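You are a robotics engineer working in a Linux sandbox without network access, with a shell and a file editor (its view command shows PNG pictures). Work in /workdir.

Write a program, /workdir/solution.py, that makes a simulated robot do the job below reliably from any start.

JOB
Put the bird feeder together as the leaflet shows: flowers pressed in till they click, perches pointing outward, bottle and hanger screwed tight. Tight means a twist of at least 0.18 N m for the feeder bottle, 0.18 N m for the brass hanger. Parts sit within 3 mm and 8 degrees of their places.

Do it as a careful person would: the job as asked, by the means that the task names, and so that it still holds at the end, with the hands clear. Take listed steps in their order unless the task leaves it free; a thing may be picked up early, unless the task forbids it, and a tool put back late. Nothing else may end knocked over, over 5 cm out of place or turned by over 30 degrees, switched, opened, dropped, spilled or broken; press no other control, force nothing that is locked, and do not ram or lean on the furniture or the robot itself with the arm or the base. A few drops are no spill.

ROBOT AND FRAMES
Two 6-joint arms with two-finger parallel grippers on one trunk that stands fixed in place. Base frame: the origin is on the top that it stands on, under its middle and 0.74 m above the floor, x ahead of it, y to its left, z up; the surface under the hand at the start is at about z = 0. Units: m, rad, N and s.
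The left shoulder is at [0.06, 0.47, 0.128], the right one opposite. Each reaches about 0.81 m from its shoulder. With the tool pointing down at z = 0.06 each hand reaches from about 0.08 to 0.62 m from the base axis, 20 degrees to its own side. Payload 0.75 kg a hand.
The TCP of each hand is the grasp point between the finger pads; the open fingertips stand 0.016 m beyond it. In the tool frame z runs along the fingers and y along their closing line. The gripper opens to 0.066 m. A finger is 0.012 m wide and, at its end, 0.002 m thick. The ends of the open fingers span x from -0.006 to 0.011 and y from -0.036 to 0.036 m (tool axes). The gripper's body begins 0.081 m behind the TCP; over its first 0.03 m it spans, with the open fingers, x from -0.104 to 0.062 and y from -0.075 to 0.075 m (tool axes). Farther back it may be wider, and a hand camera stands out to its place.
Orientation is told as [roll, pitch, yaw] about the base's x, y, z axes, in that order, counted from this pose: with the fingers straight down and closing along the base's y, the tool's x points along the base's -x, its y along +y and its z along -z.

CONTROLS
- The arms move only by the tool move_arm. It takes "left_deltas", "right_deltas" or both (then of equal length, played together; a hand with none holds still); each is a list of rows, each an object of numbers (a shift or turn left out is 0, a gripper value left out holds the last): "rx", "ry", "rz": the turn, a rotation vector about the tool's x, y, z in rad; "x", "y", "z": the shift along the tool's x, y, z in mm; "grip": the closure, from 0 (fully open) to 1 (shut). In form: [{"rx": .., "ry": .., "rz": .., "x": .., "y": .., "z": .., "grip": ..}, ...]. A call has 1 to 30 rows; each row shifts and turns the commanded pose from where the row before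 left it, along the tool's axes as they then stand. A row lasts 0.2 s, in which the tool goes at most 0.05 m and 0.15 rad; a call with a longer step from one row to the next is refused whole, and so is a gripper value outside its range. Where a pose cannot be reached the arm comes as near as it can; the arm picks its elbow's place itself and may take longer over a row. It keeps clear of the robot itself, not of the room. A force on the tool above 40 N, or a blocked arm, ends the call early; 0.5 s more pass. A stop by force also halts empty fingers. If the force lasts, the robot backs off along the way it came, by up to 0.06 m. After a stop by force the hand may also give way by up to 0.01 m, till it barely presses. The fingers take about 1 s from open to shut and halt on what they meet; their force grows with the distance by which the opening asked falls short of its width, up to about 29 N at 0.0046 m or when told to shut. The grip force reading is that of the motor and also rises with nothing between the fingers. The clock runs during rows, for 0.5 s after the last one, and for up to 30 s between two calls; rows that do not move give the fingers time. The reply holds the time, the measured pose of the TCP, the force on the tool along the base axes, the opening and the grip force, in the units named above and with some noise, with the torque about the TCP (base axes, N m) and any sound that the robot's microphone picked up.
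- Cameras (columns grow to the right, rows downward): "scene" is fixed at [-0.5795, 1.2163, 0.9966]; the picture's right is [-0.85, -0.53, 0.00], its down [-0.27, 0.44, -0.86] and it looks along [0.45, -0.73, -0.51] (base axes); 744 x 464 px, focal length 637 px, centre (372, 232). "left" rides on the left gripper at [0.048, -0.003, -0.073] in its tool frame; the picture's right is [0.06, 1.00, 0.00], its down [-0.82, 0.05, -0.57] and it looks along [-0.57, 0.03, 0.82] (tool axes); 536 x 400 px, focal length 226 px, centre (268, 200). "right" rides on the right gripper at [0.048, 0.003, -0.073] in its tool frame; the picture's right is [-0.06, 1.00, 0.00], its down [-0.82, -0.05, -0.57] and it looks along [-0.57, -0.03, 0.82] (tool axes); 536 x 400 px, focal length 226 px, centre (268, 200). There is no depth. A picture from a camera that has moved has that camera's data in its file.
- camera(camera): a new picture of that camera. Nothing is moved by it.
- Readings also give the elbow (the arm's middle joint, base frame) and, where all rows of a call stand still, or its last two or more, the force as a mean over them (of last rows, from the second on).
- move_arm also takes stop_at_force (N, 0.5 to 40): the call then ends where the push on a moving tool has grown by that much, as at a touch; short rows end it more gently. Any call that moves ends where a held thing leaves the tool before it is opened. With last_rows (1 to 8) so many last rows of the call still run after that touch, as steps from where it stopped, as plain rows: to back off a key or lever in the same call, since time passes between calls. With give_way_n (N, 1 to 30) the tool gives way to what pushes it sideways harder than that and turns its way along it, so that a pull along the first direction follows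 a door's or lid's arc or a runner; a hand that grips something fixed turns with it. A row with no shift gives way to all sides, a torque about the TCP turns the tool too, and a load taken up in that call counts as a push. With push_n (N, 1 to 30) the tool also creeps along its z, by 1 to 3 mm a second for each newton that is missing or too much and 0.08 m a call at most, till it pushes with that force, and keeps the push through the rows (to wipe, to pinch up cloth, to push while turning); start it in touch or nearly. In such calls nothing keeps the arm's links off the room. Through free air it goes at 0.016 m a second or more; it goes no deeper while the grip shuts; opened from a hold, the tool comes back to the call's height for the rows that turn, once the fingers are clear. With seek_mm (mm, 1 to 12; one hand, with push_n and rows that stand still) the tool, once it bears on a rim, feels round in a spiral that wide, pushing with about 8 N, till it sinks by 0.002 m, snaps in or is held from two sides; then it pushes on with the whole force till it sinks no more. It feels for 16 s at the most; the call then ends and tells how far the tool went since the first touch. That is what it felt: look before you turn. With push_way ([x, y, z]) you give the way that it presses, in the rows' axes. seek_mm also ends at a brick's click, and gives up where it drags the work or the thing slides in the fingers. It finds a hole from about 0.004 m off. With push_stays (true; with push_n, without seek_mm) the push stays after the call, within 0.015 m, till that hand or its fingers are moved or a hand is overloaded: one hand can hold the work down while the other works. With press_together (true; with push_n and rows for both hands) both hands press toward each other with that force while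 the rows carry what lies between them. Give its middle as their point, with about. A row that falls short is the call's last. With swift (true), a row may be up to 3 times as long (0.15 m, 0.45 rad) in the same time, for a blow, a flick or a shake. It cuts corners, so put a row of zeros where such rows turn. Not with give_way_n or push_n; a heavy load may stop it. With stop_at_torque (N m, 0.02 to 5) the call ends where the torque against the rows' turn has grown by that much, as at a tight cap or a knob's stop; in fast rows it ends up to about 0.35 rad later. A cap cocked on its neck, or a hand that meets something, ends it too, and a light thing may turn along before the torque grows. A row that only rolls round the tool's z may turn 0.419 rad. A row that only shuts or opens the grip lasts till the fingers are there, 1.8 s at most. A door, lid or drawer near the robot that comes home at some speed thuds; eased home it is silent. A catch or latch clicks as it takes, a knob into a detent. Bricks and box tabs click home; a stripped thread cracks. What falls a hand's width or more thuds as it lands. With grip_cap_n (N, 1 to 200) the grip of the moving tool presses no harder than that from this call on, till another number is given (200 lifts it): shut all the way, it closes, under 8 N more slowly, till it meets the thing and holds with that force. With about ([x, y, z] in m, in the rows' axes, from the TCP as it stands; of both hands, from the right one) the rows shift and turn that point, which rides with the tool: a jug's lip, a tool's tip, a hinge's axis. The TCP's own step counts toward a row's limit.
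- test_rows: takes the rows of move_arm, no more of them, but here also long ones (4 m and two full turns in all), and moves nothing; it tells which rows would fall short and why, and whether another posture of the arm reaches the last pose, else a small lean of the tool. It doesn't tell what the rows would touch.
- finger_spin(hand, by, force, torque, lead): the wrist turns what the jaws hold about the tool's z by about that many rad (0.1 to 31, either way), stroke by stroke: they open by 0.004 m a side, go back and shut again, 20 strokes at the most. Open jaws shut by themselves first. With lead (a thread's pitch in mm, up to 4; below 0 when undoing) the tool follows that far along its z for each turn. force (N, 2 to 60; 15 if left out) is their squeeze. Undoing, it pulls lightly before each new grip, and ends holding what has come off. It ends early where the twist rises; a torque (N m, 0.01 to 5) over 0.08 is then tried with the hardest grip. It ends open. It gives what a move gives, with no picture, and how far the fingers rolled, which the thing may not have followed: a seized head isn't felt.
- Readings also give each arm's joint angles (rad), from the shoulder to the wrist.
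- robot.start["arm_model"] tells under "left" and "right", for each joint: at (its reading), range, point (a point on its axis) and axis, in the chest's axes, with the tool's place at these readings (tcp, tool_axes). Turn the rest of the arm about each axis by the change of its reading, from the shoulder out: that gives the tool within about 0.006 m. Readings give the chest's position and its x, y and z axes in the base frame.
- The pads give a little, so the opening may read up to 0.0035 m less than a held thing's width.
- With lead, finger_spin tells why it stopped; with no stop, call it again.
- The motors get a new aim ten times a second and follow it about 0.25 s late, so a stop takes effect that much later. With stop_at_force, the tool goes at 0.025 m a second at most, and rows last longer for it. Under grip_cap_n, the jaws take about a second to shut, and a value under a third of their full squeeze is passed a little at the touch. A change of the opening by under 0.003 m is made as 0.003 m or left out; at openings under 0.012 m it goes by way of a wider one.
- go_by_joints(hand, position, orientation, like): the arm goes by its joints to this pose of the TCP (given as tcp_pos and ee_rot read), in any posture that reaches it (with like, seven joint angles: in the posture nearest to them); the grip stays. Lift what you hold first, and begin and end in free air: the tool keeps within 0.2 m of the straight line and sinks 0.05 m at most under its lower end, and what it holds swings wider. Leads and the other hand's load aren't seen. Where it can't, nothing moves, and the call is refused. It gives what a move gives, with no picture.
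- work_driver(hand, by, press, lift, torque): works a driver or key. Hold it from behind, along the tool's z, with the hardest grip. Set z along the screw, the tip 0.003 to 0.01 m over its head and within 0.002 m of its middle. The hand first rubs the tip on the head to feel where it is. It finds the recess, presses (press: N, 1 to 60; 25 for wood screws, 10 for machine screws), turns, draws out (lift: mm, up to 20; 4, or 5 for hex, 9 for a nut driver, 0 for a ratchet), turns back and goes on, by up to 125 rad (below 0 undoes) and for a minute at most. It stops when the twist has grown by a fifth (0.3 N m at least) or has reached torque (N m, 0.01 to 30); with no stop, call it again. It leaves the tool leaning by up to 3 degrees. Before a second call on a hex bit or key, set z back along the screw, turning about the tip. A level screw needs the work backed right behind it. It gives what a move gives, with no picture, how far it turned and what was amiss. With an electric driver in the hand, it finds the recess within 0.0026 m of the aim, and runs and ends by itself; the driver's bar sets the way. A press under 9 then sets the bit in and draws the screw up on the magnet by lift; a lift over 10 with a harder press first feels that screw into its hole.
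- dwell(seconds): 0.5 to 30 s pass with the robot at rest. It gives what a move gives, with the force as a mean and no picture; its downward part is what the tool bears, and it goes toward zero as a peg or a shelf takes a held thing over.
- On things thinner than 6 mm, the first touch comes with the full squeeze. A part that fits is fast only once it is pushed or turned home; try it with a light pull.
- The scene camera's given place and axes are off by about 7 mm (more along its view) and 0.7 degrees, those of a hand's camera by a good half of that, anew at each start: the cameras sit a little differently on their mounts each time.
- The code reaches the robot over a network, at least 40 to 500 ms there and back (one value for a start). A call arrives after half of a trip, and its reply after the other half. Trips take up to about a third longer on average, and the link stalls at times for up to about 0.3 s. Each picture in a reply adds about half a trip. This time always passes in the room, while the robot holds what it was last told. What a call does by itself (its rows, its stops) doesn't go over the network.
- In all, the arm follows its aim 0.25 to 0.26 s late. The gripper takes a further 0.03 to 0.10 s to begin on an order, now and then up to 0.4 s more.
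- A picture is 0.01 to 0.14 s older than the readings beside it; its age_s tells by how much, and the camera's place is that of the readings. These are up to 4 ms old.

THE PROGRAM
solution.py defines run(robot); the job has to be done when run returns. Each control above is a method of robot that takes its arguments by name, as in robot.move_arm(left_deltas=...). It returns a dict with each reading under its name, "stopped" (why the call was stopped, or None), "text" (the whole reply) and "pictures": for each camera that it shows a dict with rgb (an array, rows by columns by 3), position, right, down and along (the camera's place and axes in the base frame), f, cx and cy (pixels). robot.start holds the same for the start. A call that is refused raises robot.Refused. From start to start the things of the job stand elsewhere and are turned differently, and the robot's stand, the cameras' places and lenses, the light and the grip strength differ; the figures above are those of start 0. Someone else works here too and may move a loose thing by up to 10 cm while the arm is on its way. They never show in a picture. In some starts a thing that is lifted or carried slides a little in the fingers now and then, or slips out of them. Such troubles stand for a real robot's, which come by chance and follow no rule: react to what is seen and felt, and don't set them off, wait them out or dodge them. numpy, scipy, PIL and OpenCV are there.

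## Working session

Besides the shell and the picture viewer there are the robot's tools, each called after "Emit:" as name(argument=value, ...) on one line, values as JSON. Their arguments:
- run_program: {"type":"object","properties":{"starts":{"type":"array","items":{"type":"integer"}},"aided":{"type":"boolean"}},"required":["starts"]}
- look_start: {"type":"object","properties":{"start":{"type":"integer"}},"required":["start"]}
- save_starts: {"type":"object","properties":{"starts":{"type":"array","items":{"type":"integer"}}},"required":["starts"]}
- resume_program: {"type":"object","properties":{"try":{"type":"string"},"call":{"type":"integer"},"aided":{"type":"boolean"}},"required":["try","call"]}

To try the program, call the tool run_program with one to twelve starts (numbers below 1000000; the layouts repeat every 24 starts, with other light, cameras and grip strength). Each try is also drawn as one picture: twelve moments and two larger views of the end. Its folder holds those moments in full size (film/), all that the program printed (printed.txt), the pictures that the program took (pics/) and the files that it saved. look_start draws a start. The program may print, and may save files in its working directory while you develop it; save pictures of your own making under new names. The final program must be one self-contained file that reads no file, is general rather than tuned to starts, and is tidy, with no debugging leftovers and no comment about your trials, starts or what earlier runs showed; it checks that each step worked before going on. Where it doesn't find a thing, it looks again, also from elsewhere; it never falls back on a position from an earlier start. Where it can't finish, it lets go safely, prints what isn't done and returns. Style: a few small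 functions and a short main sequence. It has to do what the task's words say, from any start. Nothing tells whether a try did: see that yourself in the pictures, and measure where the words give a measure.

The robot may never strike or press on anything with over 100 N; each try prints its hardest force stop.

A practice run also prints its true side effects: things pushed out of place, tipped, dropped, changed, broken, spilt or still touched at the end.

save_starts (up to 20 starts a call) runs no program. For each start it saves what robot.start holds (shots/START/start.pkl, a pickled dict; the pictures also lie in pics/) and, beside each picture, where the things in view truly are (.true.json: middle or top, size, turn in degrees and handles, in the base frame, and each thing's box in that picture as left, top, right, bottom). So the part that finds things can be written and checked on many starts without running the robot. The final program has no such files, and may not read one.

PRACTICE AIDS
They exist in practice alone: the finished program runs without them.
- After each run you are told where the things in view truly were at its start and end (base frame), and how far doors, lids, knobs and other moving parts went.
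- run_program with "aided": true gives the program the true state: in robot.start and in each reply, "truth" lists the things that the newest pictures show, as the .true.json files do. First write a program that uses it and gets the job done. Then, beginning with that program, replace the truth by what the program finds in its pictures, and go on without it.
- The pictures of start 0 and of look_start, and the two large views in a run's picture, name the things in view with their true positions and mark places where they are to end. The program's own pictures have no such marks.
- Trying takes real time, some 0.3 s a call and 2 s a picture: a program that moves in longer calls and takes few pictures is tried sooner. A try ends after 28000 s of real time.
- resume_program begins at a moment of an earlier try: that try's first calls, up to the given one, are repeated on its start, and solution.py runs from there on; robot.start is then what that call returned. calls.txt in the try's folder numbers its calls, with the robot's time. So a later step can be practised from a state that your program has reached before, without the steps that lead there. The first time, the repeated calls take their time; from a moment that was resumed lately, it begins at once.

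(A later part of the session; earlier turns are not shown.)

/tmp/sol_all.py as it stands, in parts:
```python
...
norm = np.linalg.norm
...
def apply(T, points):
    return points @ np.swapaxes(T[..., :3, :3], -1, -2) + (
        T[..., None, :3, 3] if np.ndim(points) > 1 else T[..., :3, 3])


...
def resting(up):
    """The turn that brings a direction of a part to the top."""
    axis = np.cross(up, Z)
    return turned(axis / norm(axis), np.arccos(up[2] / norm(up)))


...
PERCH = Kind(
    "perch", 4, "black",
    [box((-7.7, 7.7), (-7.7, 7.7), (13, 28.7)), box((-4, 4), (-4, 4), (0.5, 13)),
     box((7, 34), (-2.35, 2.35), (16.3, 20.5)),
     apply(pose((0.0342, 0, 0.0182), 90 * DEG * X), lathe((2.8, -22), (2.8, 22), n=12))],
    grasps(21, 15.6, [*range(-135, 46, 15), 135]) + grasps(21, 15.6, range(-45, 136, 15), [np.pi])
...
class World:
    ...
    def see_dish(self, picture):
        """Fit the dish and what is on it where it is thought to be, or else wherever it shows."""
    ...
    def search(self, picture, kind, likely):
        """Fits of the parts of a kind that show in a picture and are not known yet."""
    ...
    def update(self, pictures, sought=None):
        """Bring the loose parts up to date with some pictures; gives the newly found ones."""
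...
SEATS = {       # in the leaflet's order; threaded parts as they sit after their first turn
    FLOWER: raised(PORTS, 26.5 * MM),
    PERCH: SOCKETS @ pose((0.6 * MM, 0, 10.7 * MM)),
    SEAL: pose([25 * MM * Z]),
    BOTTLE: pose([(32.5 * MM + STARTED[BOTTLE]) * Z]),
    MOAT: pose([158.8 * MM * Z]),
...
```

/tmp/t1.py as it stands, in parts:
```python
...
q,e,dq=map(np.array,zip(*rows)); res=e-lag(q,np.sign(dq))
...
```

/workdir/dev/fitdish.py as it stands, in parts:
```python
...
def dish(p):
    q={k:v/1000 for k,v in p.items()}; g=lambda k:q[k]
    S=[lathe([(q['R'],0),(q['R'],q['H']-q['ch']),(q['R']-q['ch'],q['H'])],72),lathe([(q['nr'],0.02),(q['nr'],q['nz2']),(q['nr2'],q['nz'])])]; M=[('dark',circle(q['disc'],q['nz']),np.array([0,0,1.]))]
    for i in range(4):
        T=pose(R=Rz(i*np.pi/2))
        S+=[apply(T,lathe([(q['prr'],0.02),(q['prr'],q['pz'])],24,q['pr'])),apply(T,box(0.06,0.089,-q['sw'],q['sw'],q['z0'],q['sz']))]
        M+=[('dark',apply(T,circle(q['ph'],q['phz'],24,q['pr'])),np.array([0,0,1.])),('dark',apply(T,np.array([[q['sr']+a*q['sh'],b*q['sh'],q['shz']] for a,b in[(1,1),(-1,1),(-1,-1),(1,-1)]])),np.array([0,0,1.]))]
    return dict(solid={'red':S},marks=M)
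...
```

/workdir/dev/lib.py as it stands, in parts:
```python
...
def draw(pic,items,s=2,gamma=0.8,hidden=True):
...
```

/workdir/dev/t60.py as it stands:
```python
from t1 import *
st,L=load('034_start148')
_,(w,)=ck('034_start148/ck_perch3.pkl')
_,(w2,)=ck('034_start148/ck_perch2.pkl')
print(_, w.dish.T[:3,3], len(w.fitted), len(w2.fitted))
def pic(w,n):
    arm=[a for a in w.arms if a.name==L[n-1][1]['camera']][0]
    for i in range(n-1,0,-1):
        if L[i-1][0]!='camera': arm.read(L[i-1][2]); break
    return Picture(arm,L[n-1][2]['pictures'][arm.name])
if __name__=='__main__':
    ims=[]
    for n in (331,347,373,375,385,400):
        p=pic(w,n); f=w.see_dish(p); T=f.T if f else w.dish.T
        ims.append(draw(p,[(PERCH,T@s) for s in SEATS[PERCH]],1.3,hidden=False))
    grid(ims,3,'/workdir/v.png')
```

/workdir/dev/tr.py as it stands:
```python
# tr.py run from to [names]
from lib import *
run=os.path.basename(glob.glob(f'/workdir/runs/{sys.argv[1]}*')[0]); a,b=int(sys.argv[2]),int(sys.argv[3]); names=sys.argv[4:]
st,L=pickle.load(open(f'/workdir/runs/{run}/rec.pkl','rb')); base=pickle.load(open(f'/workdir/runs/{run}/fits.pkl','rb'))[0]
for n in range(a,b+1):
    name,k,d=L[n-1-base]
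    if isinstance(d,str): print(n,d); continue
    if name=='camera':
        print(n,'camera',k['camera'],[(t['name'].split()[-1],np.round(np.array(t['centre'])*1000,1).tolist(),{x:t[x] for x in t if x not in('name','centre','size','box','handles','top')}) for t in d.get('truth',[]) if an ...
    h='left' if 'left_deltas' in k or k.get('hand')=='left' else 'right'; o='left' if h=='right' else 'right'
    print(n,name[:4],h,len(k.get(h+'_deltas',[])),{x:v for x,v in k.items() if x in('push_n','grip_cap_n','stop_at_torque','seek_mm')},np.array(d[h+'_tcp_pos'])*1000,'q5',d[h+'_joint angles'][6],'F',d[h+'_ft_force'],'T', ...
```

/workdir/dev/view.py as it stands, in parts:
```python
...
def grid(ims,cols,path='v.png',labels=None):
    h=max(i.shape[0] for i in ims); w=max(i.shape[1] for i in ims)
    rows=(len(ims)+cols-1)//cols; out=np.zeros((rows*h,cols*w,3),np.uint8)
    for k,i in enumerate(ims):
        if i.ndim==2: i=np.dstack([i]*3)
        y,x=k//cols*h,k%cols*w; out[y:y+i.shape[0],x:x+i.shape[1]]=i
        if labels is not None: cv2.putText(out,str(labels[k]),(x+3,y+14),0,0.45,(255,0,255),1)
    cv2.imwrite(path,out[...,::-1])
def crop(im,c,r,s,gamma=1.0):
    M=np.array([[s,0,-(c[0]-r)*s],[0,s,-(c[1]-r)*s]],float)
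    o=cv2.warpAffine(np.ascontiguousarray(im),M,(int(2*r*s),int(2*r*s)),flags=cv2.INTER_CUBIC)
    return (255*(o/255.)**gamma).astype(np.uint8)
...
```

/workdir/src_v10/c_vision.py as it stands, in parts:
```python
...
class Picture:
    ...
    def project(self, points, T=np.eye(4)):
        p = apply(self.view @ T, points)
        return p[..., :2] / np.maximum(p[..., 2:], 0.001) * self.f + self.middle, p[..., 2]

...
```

View /workdir/v.png

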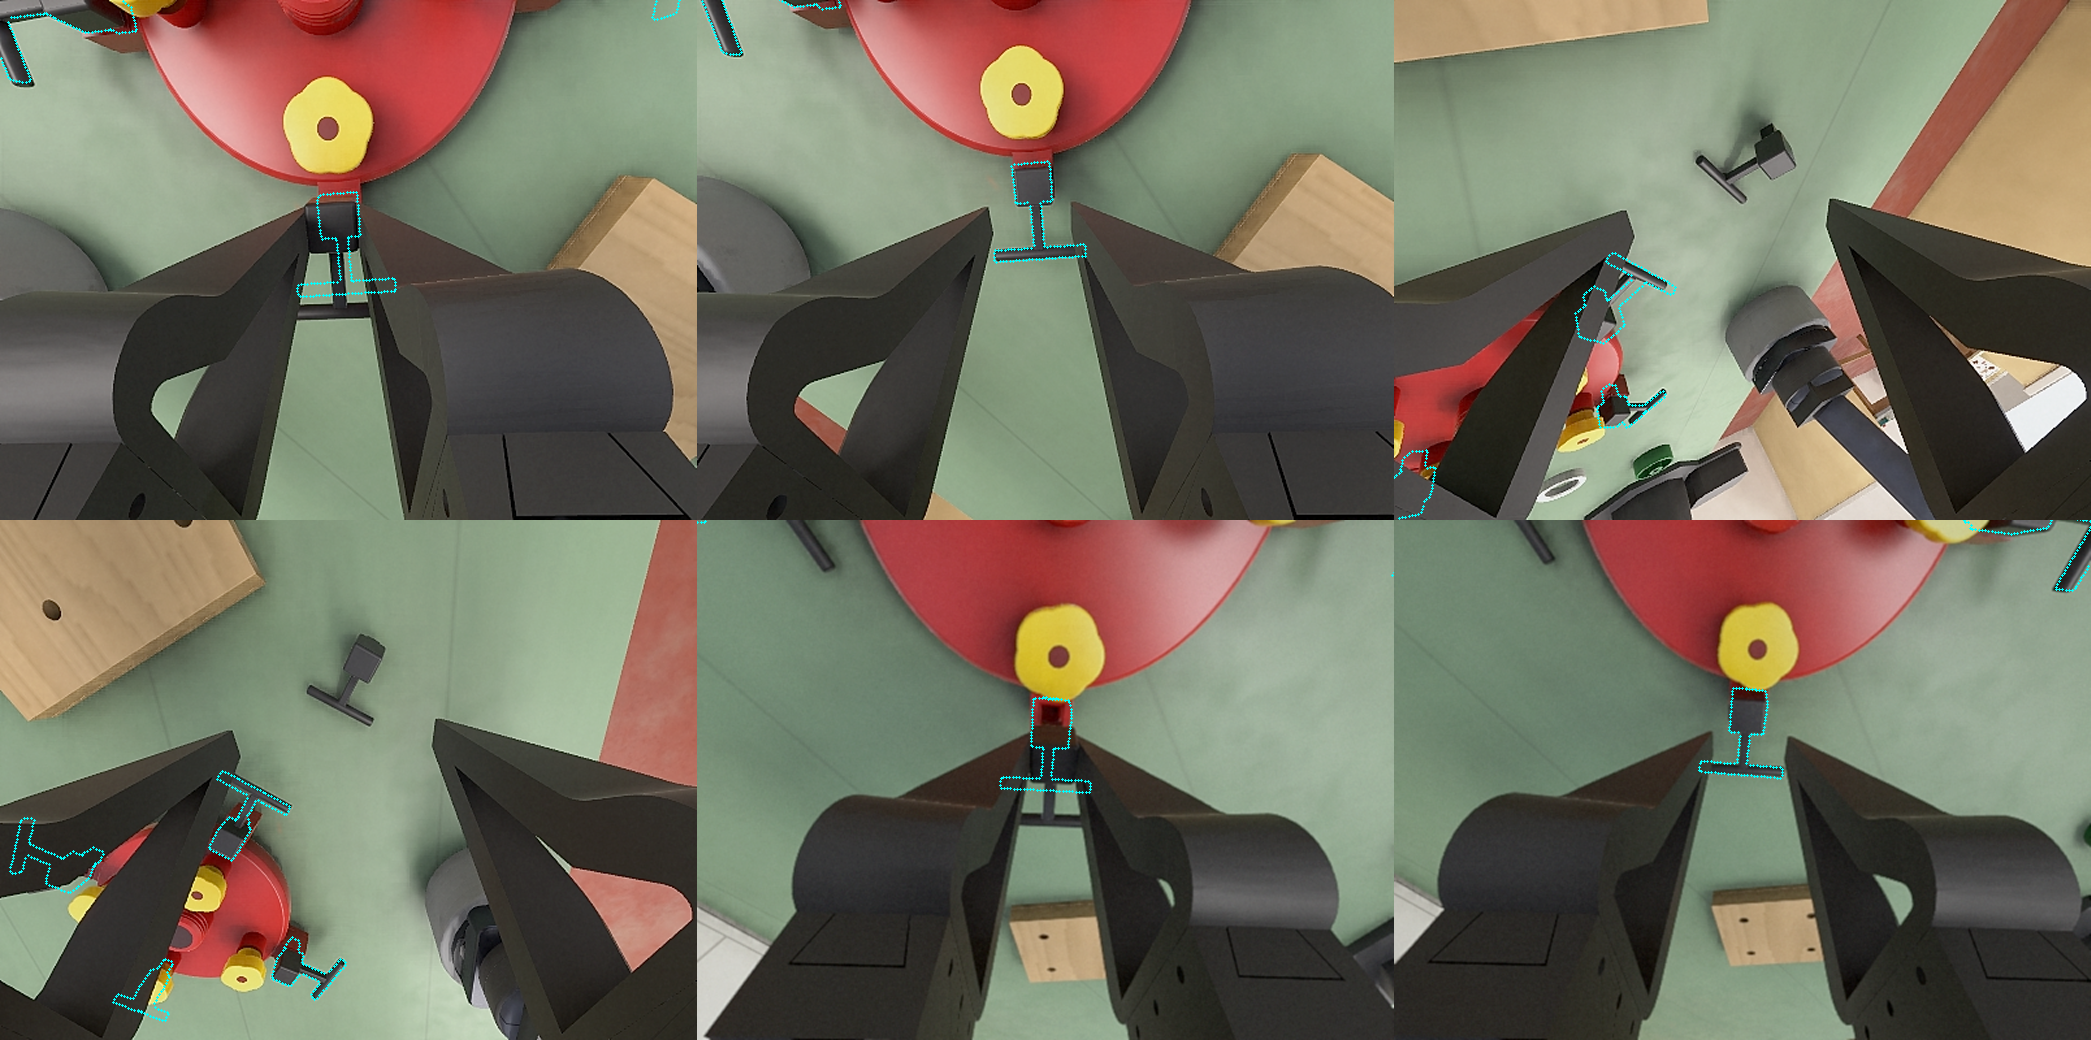

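```bash
cd /workdir/dev; ls ../runs/034_start148/film; python tr.py 034_start148 264 284 | cut -c1-130;  python tr.py 034_start148 298 319 | cut -c1-130; python - <<'E'
import cv2,glob,numpy as np
fs=sorted(glob.glob('/workdir/runs/034_start148/film/*'))
ims=[cv2.imread(f) for f in fs[8:11]]
print([i.shape for i in ims])
h,w=ims[0].shape[:2]
cv2.imwrite('/workdir/v.png',np.hstack([cv2.resize(i[int(h*.35):int(h*.75),int(w*.43):int(w*.73)],None,fx=3,fy=3,interpolation=cv2.INTER_CUBIC) for i in ims]))
E
```

```text
00_0s.png
01_43s.png
02_75s.png
03_124s.png
04_195s.png
05_275s.png
06_346s.png
07_480s.png
08_594s.png
09_826s.png
10_973s.png
11_1104s.png
264 move right 25 {} [306.8 -56.4  62.5] q5 1.04 F [1.9, 2.2, -0.9] T [-0.01, -0.08, 0.02] op 0.0148 | [299.2 475.5 301.3] [0.0, -
265 camera right []
266 move right 5 {} [306.9 -57.3  56. ] q5 1.045 F [-1.1, -0.6, -2.1] T [0.16, -0.21, -0.23] op 0.0148 | [299.2 475.5 301.3] [0.8,
267 move right 4 {} [307.4 -57.7  55.6] q5 1.045 F [2.3, 1.4, -2.0] T [-0.03, 0.02, 0.03] op 0.0148 | [299.2 475.5 301.3] [0.7, 0.
268 move right 4 {} [307.3 -57.1  55.7] q5 1.045 F [0.5, 0.2, -1.7] T [-0.03, -0.08, -0.06] op 0.0148 | [299.2 475.5 301.3] [0.9, 
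269 move right 4 {} [307.1 -57.4  55.9] q5 1.045 F [-0.6, -0.4, -3.1] T [0.06, -0.14, -0.15] op 0.0148 | [299.2 475.5 301.3] [0.5,
270 move right 4 {} [307.2 -57.7  55.8] q5 1.045 F [2.0, 0.7, -2.1] T [-0.07, 0.04, 0.04] op 0.0148 | [299.2 475.5 301.3] [0.4, -0
271 move right 4 {} [306.5 -57.6  56.5] q5 1.042 F [3.3, 3.1, 0.3] T [-0.19, 0.25, 0.19] op 0.0148 | [299.2 475.5 301.3] [0.6, -0.
272 move right 2 {} [306.7 -57.5  54.8] q5 1.04 F [2.5, 0.8, 6.5] T [-0.04, 0.36, 0.14] op 0.0148 | [299.2 475.5 301.3] [0.0, -0.6
273 move right 2 {} [306.7 -57.7  52.9] q5 1.037 F [1.4, 1.4, 4.7] T [-0.09, 0.32, 0.15] op 0.0148 | [299.2 475.5 301.4] [0.8, 0.0
274 move right 2 {} [307.  -57.5  51. ] q5 1.033 F [1.8, 1.0, 6.1] T [-0.09, 0.33, 0.15] op 0.0148 | [299.2 475.5 301.4] [-0.6, 0.
275 move right 2 {} [306.2 -57.2  47.8] q5 1.031 F [-2.0, -2.0, 4.7] T [-0.11, 0.35, 0.18] op 0.0148 | [299.2 475.5 301.4] [-0.1, 
276 move right 2 {} [306.2 -57.2  46.2] q5 1.028 F [2.3, 0.8, 5.3] T [-0.15, 0.29, 0.18] op 0.0148 | [299.2 475.5 301.4] [1.2, -0.
277 move right 2 {} [306.2 -57.3  44.9] q5 1.025 F [2.4, 1.3, 4.7] T [-0.15, 0.26, 0.21] op 0.0148 | [299.2 475.5 301.4] [0.4, -0.
278 move right 2 {} [306.3 -57.2  42.6] q5 1.021 F [1.9, 0.1, 4.8] T [-0.15, 0.24, 0.21] op 0.0148 | [299.2 475.5 301.4] [-0.4, -0
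279 move right 2 {} [306.3 -57.2  39.3] q5 1.019 F [-2.5, -3.3, 6.0] T [-0.16, 0.13, 0.17] op 0.0148 | [299.2 475.5 301.4] [0.2, 0
280 move right 2 {} [306.4 -57.   39.2] q5 1.014 F [5.8, 5.1, 0.7] T [-0.21, 0.21, 0.26] op 0.0148 | [299.2 475.5 301.4] [0.4, 0.2
281 camera right []
282 move right 2 {'grip_cap_n': 200} [306.5 -56.9  39.4] q5 1.014 F [-4.1, -3.6, -1.1] T [0.13, -0.16, -0.17] op 0.0267 | [299.2 4
283 move right 7 {} [331.  -70.8  66.1] q5 1.044 F [-1.6, -0.1, -2.4] T [-0.07, -0.07, 0.01] op 0.0267 | [299.1 475.5 301.4] [-0.1
284 camera right []
298 move right 30 {} [249.4   2.1 117.8] q5 -0.531 F [-7.3, -18.9, -4.1] T [0.3, -0.09, -0.07] op 0.0148 | [299.1 475.5 301.5] [0.
299 move right 15 {} [157.9  28.5  67.8] q5 -1.281 F [0.3, 1.2, -0.3] T [-0.02, -0.12, 0.04] op 0.0148 | [299.1 475.5 301.5] [-0.6
300 camera right []
301 move right 6 {} [157.9  32.   61. ] q5 -1.286 F [-0.4, -4.1, -3.2] T [0.38, -0.01, -0.02] op 0.0148 | [299.1 475.5 301.5] [0.1
302 move right 2 {} [157.7  31.7  58.6] q5 -1.286 F [-0.3, 2.5, 5.2] T [-0.38, -0.02, 0.03] op 0.0148 | [299.1 475.5 301.5] [0.1, 
303 move right 2 {} [157.6  31.3  56.9] q5 -1.286 F [0.3, -0.1, 5.0] T [-0.34, -0.01, 0.01] op 0.0148 | [299.1 475.5 301.5] [0.0, 
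304 move right 2 {} [157.5  31.3  56.6] q5 -1.286 F [-0.7, -3.2, 8.9] T [-0.49, -0.01, 0.02] op 0.0148 | [299.1 475.5 301.5] [-0.1
305 move right 2 {} [157.2  32.2  55.4] q5 -1.286 F [0.4, 4.9, 10.3] T [-0.46, 0.02, -0.05] op 0.0148 | [299.1 475.5 301.5] [1.1, 
306 move right 2 {} [157.   32.4  54.6] q5 -1.286 F [0.2, 4.1, 11.9] T [-0.5, 0.04, -0.01] op 0.0148 | [299.1 475.5 301.5] [0.1, -
307 move right 2 {} [156.7  32.3  53.6] q5 -1.286 F [0.6, 2.6, 12.1] T [-0.46, 0.09, -0.02] op 0.0148 | [299.1 475.5 301.5] [0.0, 
308 move right 2 {} [157.1  31.8  46.6] q5 -1.286 F [0.1, 2.6, 5.3] T [-0.32, 0.12, -0.05] op 0.0148 | [299.1 475.5 301.5] [0.0, -
309 move right 2 {} [157.3  31.8  45.2] q5 -1.286 F [0.6, 3.4, 8.3] T [-0.39, 0.09, 0.03] op 0.0148 | [299.1 475.5 301.5] [-0.4, -
310 move right 2 {} [157.3  32.3  44.8] q5 -1.286 F [1.4, 5.7, 10.2] T [-0.47, 0.11, -0.02] op 0.0148 | [299.1 475.5 301.5] [0.8, 
311 move right 2 {} [157.   32.8  44.7] q5 -1.286 F [0.4, 5.1, 11.5] T [-0.52, 0.04, -0.01] op 0.0148 | [299.1 475.5 301.5] [-0.2,
312 move right 2 {} [157.1  32.9  44.8] q5 -1.285 F [1.0, 1.3, 0.8] T [0.16, 0.12, -0.03] op 0.0148 | [299.1 475.5 301.5] [0.1, 0.
313 camera right []
314 move right 2 {'grip_cap_n': 200} [157.   33.3  44.8] q5 -1.292 F [2.1, 10.2, 0.9] T [-0.37, -0.01, -0.01] op 0.0267 | [299.1 4
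315 move right 7 {} [157.5  32.2  81.5] q5 -1.285 F [-0.8, 0.0, -2.2] T [0.12, -0.14, -0.02] op 0.0267 | [299.1 475.5 301.5] [0.0,
316 camera right []
317 move right 2 {'grip_cap_n': 200} [157.8  32.7  81.4] q5 -1.285 F [2.9, 14.4, 2.3] T [-0.33, 0.12, 0.0] op 0.0658 | [299.1 475.
318 go_b right 0 {} [158.5  32.7  89. ] q5 -1.285 F [1.2, 0.6, -8.0] T [0.36, -0.02, -0.01] op 0.0658 | [299.  475.5 301.5] [0.8, 
319 move right 28 {} [ 489.2 -443.5   90. ] q5 -1.33 F [-1.1, 1.0, -1.3] T [-0.07, -0.08, -0.06] op 0.0658 | [299.  475.5 301.5] [
[(400, 640, 3), (400, 640, 3), (400, 640, 3)]
```

View /workdir/v.png

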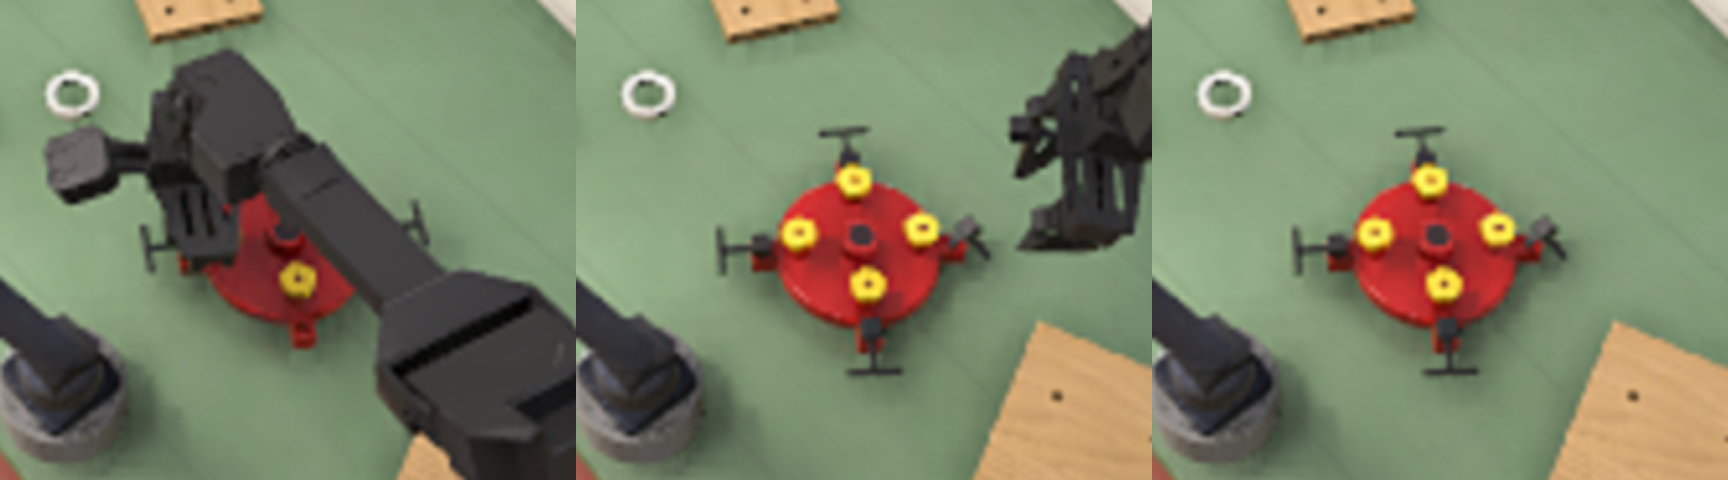

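```bash
cd /workdir/dev; sed -n '/^class Fit/,$p' ../src/c_vision.py; cat ../src/g_plan.py | head -150; cat > t61.py <<'E'
from t60 import *
import time
T0=w.dish.T
p=pic(w,404); w.dish.T=w.see_dish(p).T
seats=SEATS[PERCH]; 
d=[norm((w.dish.T@s)[:2,3]-(0.3,-0.06)) for s in seats]
w.fitted=[e for e in w.fitted if e[0] is not PERCH]+[(PERCH,s) for s,x in zip(seats,d) if x>0.03]
w.loose=[q for q in w.loose if q.kind is not PERCH]
N=int(sys.argv[1])
z=np.linspace(-1,1,N+2)[1:-1]; a=2.4*np.arange(N); ups=np.c_[np.sqrt(1-z*z)*np.cos(a),np.sqrt(1-z*z)*np.sin(a),z]
PERCH.rests=[resting(u) for u in ups]
P={n:pic(w,n) for n in (404,406,409,411,413,415,417,419,421)}
ims=[]
for n,p in P.items():
    t=time.time(); F=list(w.search(p,PERCH,None))
    for f in F: print(n,apply(f.T,PERCH.centre)*1000,f.T[2,:3],round(f.quality,2),round(f.support),round(f.merit))
    print(n,round(time.time()-t,1))
new=w.update(list(P.values()))
for q in new: print(q.kind.name,q.place,q.T[2,:3],q.votes)
for n,p in P.items():
    q=new[0]; c=p.project(q.place)[0]
    ims.append(crop(draw(p,[(PERCH,q.T)],3,hidden=False),(c*3).astype(int),180,1,1))
grid(ims,5,'/workdir/v.png')
E
time python t61.py 100
```

```text
class Fit:
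    """A part's pose fitted to the edges in a picture.

    The pose may leave its first guess by about `spread` (shifts, then turns) in `frame`.
    `riders` are (kind, pose on the part) of other parts on top of it, lowest first; they hide
    some of its edges, and those that sit on it without play add their own.
    """

    def __init__(self, picture, kind, guess, spread, reach=8, frame=None, riders=()):
        frame = pose(apply(guess, kind.centre)) if frame is None else frame
        local, spread, change = inv(frame) @ guess, np.array(spread), np.zeros(6)
        self.picture, self.T = picture, guess
        layers = []
        for rider, seat in riders[::-1]:
            layers += [(picture, rider, seat)] if rider.firm else []
            picture = picture.without([(rider.pieces, guess @ seat)])
        layers.append((picture, kind, np.eye(4)))
        for reach in [r for r in (24, 18, 12, 8, 5, 3, 3, 3) if r <= reach]:
            found = [edges for layer, each, seat in layers
                     for edges in layer.match(each, self.T @ seat, reach)]
            points, normals, edges, clear = map(np.concatenate, zip(*found))
            points = apply(inv(self.T), points)
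            for _ in range(3):
                pixels, depth = picture.project(points, self.T)
                error = ((edges - pixels) * normals).sum(1)
                slope = np.c_[picture.f * normals, -((pixels - picture.middle) * normals).sum(1)]
                slope = slope / depth[:, None] @ (picture.view @ frame)[:3, :3]
                lever = apply(inv(frame) @ self.T, points) - change[:3]
                J = np.c_[slope, np.cross(lever, slope)]
                tolerance = np.maximum(max(reach / 2.5, 1.2), 0.5 * MM * picture.f / depth)
                weight = clear / (1 + (error / tolerance) ** 2) ** 2
                self.information = J.T @ (J * weight[:, None])
                stiff = reach / spread ** 2
                change += np.linalg.solve(self.information + np.diag(stiff),
                                          J.T @ (weight * error) - stiff * change)
                self.T = frame @ pose(change[:3], change[3:]) @ local
        self.support = weight.sum()
        self.quality = self.support / (len(weight) + 5)


# ---------------------------------------------------------------- planning

BACKED_OFF = pose(-0.04 * Z)            # the hand comes and leaves along its fingers
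SIGHT = np.array([-0.47, 0, 0.88])      # from the camera to the fingertips, in the tool's axes
REGRASP = 3.0                           # the cost of putting a part down on its way


def effort(world, part, poses, choices=None):
    """How awkward it is to hold a part at some poses, by [pose, spin, arm, grasp]."""
    choices = choices or part.kind.grasps
    tools = (poses[:, None] @ part.kind.spins)[:, :, None] @ np.array([g.T for g in choices])
    i, s, k = np.nonzero((tilt(tools) > 118 * DEG) & (np.abs(tools[..., 2, 1]) < 0.45))
    costs, tools = np.full(tools.shape[:2] + (2, len(choices)), np.inf), tools[i, s, k]
    widths = np.array([round(grasp.width / MM) for grasp in choices])[k]
    basic = (np.array([grasp.cost for grasp in choices])[k] + (np.pi - tilt(tools)) ** 2
             + np.arccos(np.clip(-tools[:, 2, :3] @ SIGHT, -1, 1)) ** 2 + 6 * tools[:, 2, 1] ** 2)
    for T in world.mishaps:
        basic += 3 * ((norm((tools - T)[:, :3, 3], axis=1) < 0.07) & (norm(tools - T, axis=(1, 2)) < 0.6))
    tight, loose = world.relief(2, part), world.relief(7, part)
    for (j, arm), width in itertools.product(enumerate(world.arms), set(widths)):
        hand = np.vstack([hand_points(min(width + 2 * GAP / MM, 66)), blade_edges(width)])
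        for n in np.array_split(np.flatnonzero(widths == width), len(tools) // 400 + 1):
            q, room = arm.inverse(np.array([tools[n], tools[n] @ BACKED_OFF, raised(tools[n], 0.03)]))
            within = room.min(0) > 0.04
            n, q, room = n[within], q[:2, within], room.min(0)[within]
            if len(n):
                hits, cramped = (relief.arm_clearance(arm, q, hand).min(0) < -1.5 * MM
                                 for relief in (tight, loose))
                cost = basic[n] + ramp(room, 0.35, 0) + 1.5 * cramped + 0.2 * q[0, :, 3] ** 2
                costs[i[n], s[n], j, k[n]] = np.where(hits, np.inf, cost)
    return costs


def table_grid(step):
    x, y = np.mgrid[0.1:0.5:step, -0.5:0.51:step].reshape(2, -1)
    return np.c_[x, y, 0 * x]


def reaches(world, places):
    """Level distances of places from the two shoulders."""
    return np.array([norm((places - arm.base[:3, 3])[..., :2], axis=-1) for arm in world.arms])


def put_downs(world, part, stands):
    """Poses on free spots all over the table."""
    kind, grid, poses = part.kind, table_grid(0.015), []
    grid = grid[reaches(world, grid).min(0) < 0.52]
    room = np.minimum(world.relief(0, part).room(grid), norm(grid - world.site, axis=1) - SITE_RADIUS)
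    for stand in stands:
        footing = norm(((kind.corners - kind.centre) @ stand[:3, :3].T)[:, :2], axis=1).max()
        spots = grid[room >= min(footing + 0.025, np.sort(room)[-60])]
        chosen = [spots[norm(spots - part.place, axis=1).argmin()]]
        while len(chosen) < 24:
            chosen.append(spots[norm(spots[:, None] - chosen, axis=2).min(1).argmax()])
        poses += [kind.grounded(kind.headings(stand, 12), spot) for spot in chosen]
    return np.concatenate(poses)


def plan(world, part, goals, fitting, regrasp):
    """The next move that brings a part toward one of some goal poses.

    Gives the arm, the grasp, the pose to bring it to and the number of that goal, or None
    where the part first has to be put down and gripped anew, at the cost `regrasp`.
    """
    def carrying(poses):
        return 1.5 * norm(poses[:, :3, 3] - part.place, axis=1)[:, None, None, None]

    kind = part.kind
    takes = effort(world, part, part.T[None])[0]
    take = takes.min(0)
    unfit = [0 if grasp.fits or not fitting else np.inf for grasp in kind.grasps]
    poses, costs = goals, 2 * effort(world, part, goals) + unfit + carrying(goals)
    if take.min() < np.inf and (take + costs).min() > take.min() + costs.min() + regrasp:
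        stops = put_downs(world, part, kind.stands)
        there, again = (effort(world, part, T) + carrying(T) for T in (stops, kind.settled(stops)))
        onward = costs.min((0, 1))
        for _ in range(2):
            through = there + regrasp + (again + onward).min((1, 2, 3), keepdims=True)
            onward = np.minimum(onward, through.min((0, 1)))
        poses, costs = np.concatenate([goals, stops]), np.concatenate([costs, through])
    if (take + costs).min() == np.inf:
        raise Blocked(f"there is no way to move the {kind.name}")
    i, s, j, k = np.unravel_index((take + costs).argmin(), costs.shape)
    part.T = part.T @ kind.spins[takes[:, j, k].argmin()]
    return world.arms[j], kind.grasps[k], poses[i] @ kind.spins[s], i if i < len(goals) else None


def choose_site(world):
    """A place where both arms can work on the feeder, and the parts that lie in the way."""
    sites = table_grid(0.01)
    sites = sites[sites[:, 0] > 0.195]
    far = reaches(world, sites)
    room = Relief(ROBOT + world.holders + world.leaflet, 0).room(sites)
    cost = (100 * np.maximum(far.min(0) - 0.49, 0) + 30 * np.maximum(far.max(0) - 0.515, 0)
            + 300 * np.maximum(0.105 - room, 0) + 10 * np.maximum(0.23 - sites[:, 0], 0))
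    overlaps = np.array([norm((sites[:, None] - apply(part.T, part.kind.skin))[..., :2], axis=-1)
                         .min(1) < SITE_RADIUS for part in world.loose]).reshape(-1, len(sites))
    best = np.argmin(cost + overlaps.sum(0))
    return sites[best], [part for part, overlap in zip(world.loose, overlaps[:, best]) if overlap]


316 [ 0.226 -0.013  0.   ] 7 6
404 [304.589 -51.583  20.638] [-0.083  0.87   0.486] 0.54 29 177
404 4.6
406 [304.138 -62.908  18.708] [-0.9   -0.005  0.435] 0.66 51 291
406 5.2
409 [304.45  -62.655  18.956] [-0.902 -0.01   0.431] 0.77 61 230
409 4.9
411 3.3
413 [303.408 -62.852  18.863] [-0.89  -0.006  0.456] 0.64 44 161
413 1.7
415 3.4
417 [304.701 -62.996  18.819] [-0.894 -0.009  0.447] 0.71 33 134
417 3.8
419 [304.882 -62.837  18.844] [-0.9   -0.004  0.437] 0.65 32 269
419 4.2
421 [304.85  -62.255  18.939] [-0.899 -0.011  0.437] 0.71 41 116
421 1.5
perch [ 0.304 -0.063  0.019] [-0.9   -0.005  0.435] 2.5737517
real	1m8.701s
user	1m8.489s
sys	0m0.328s
```

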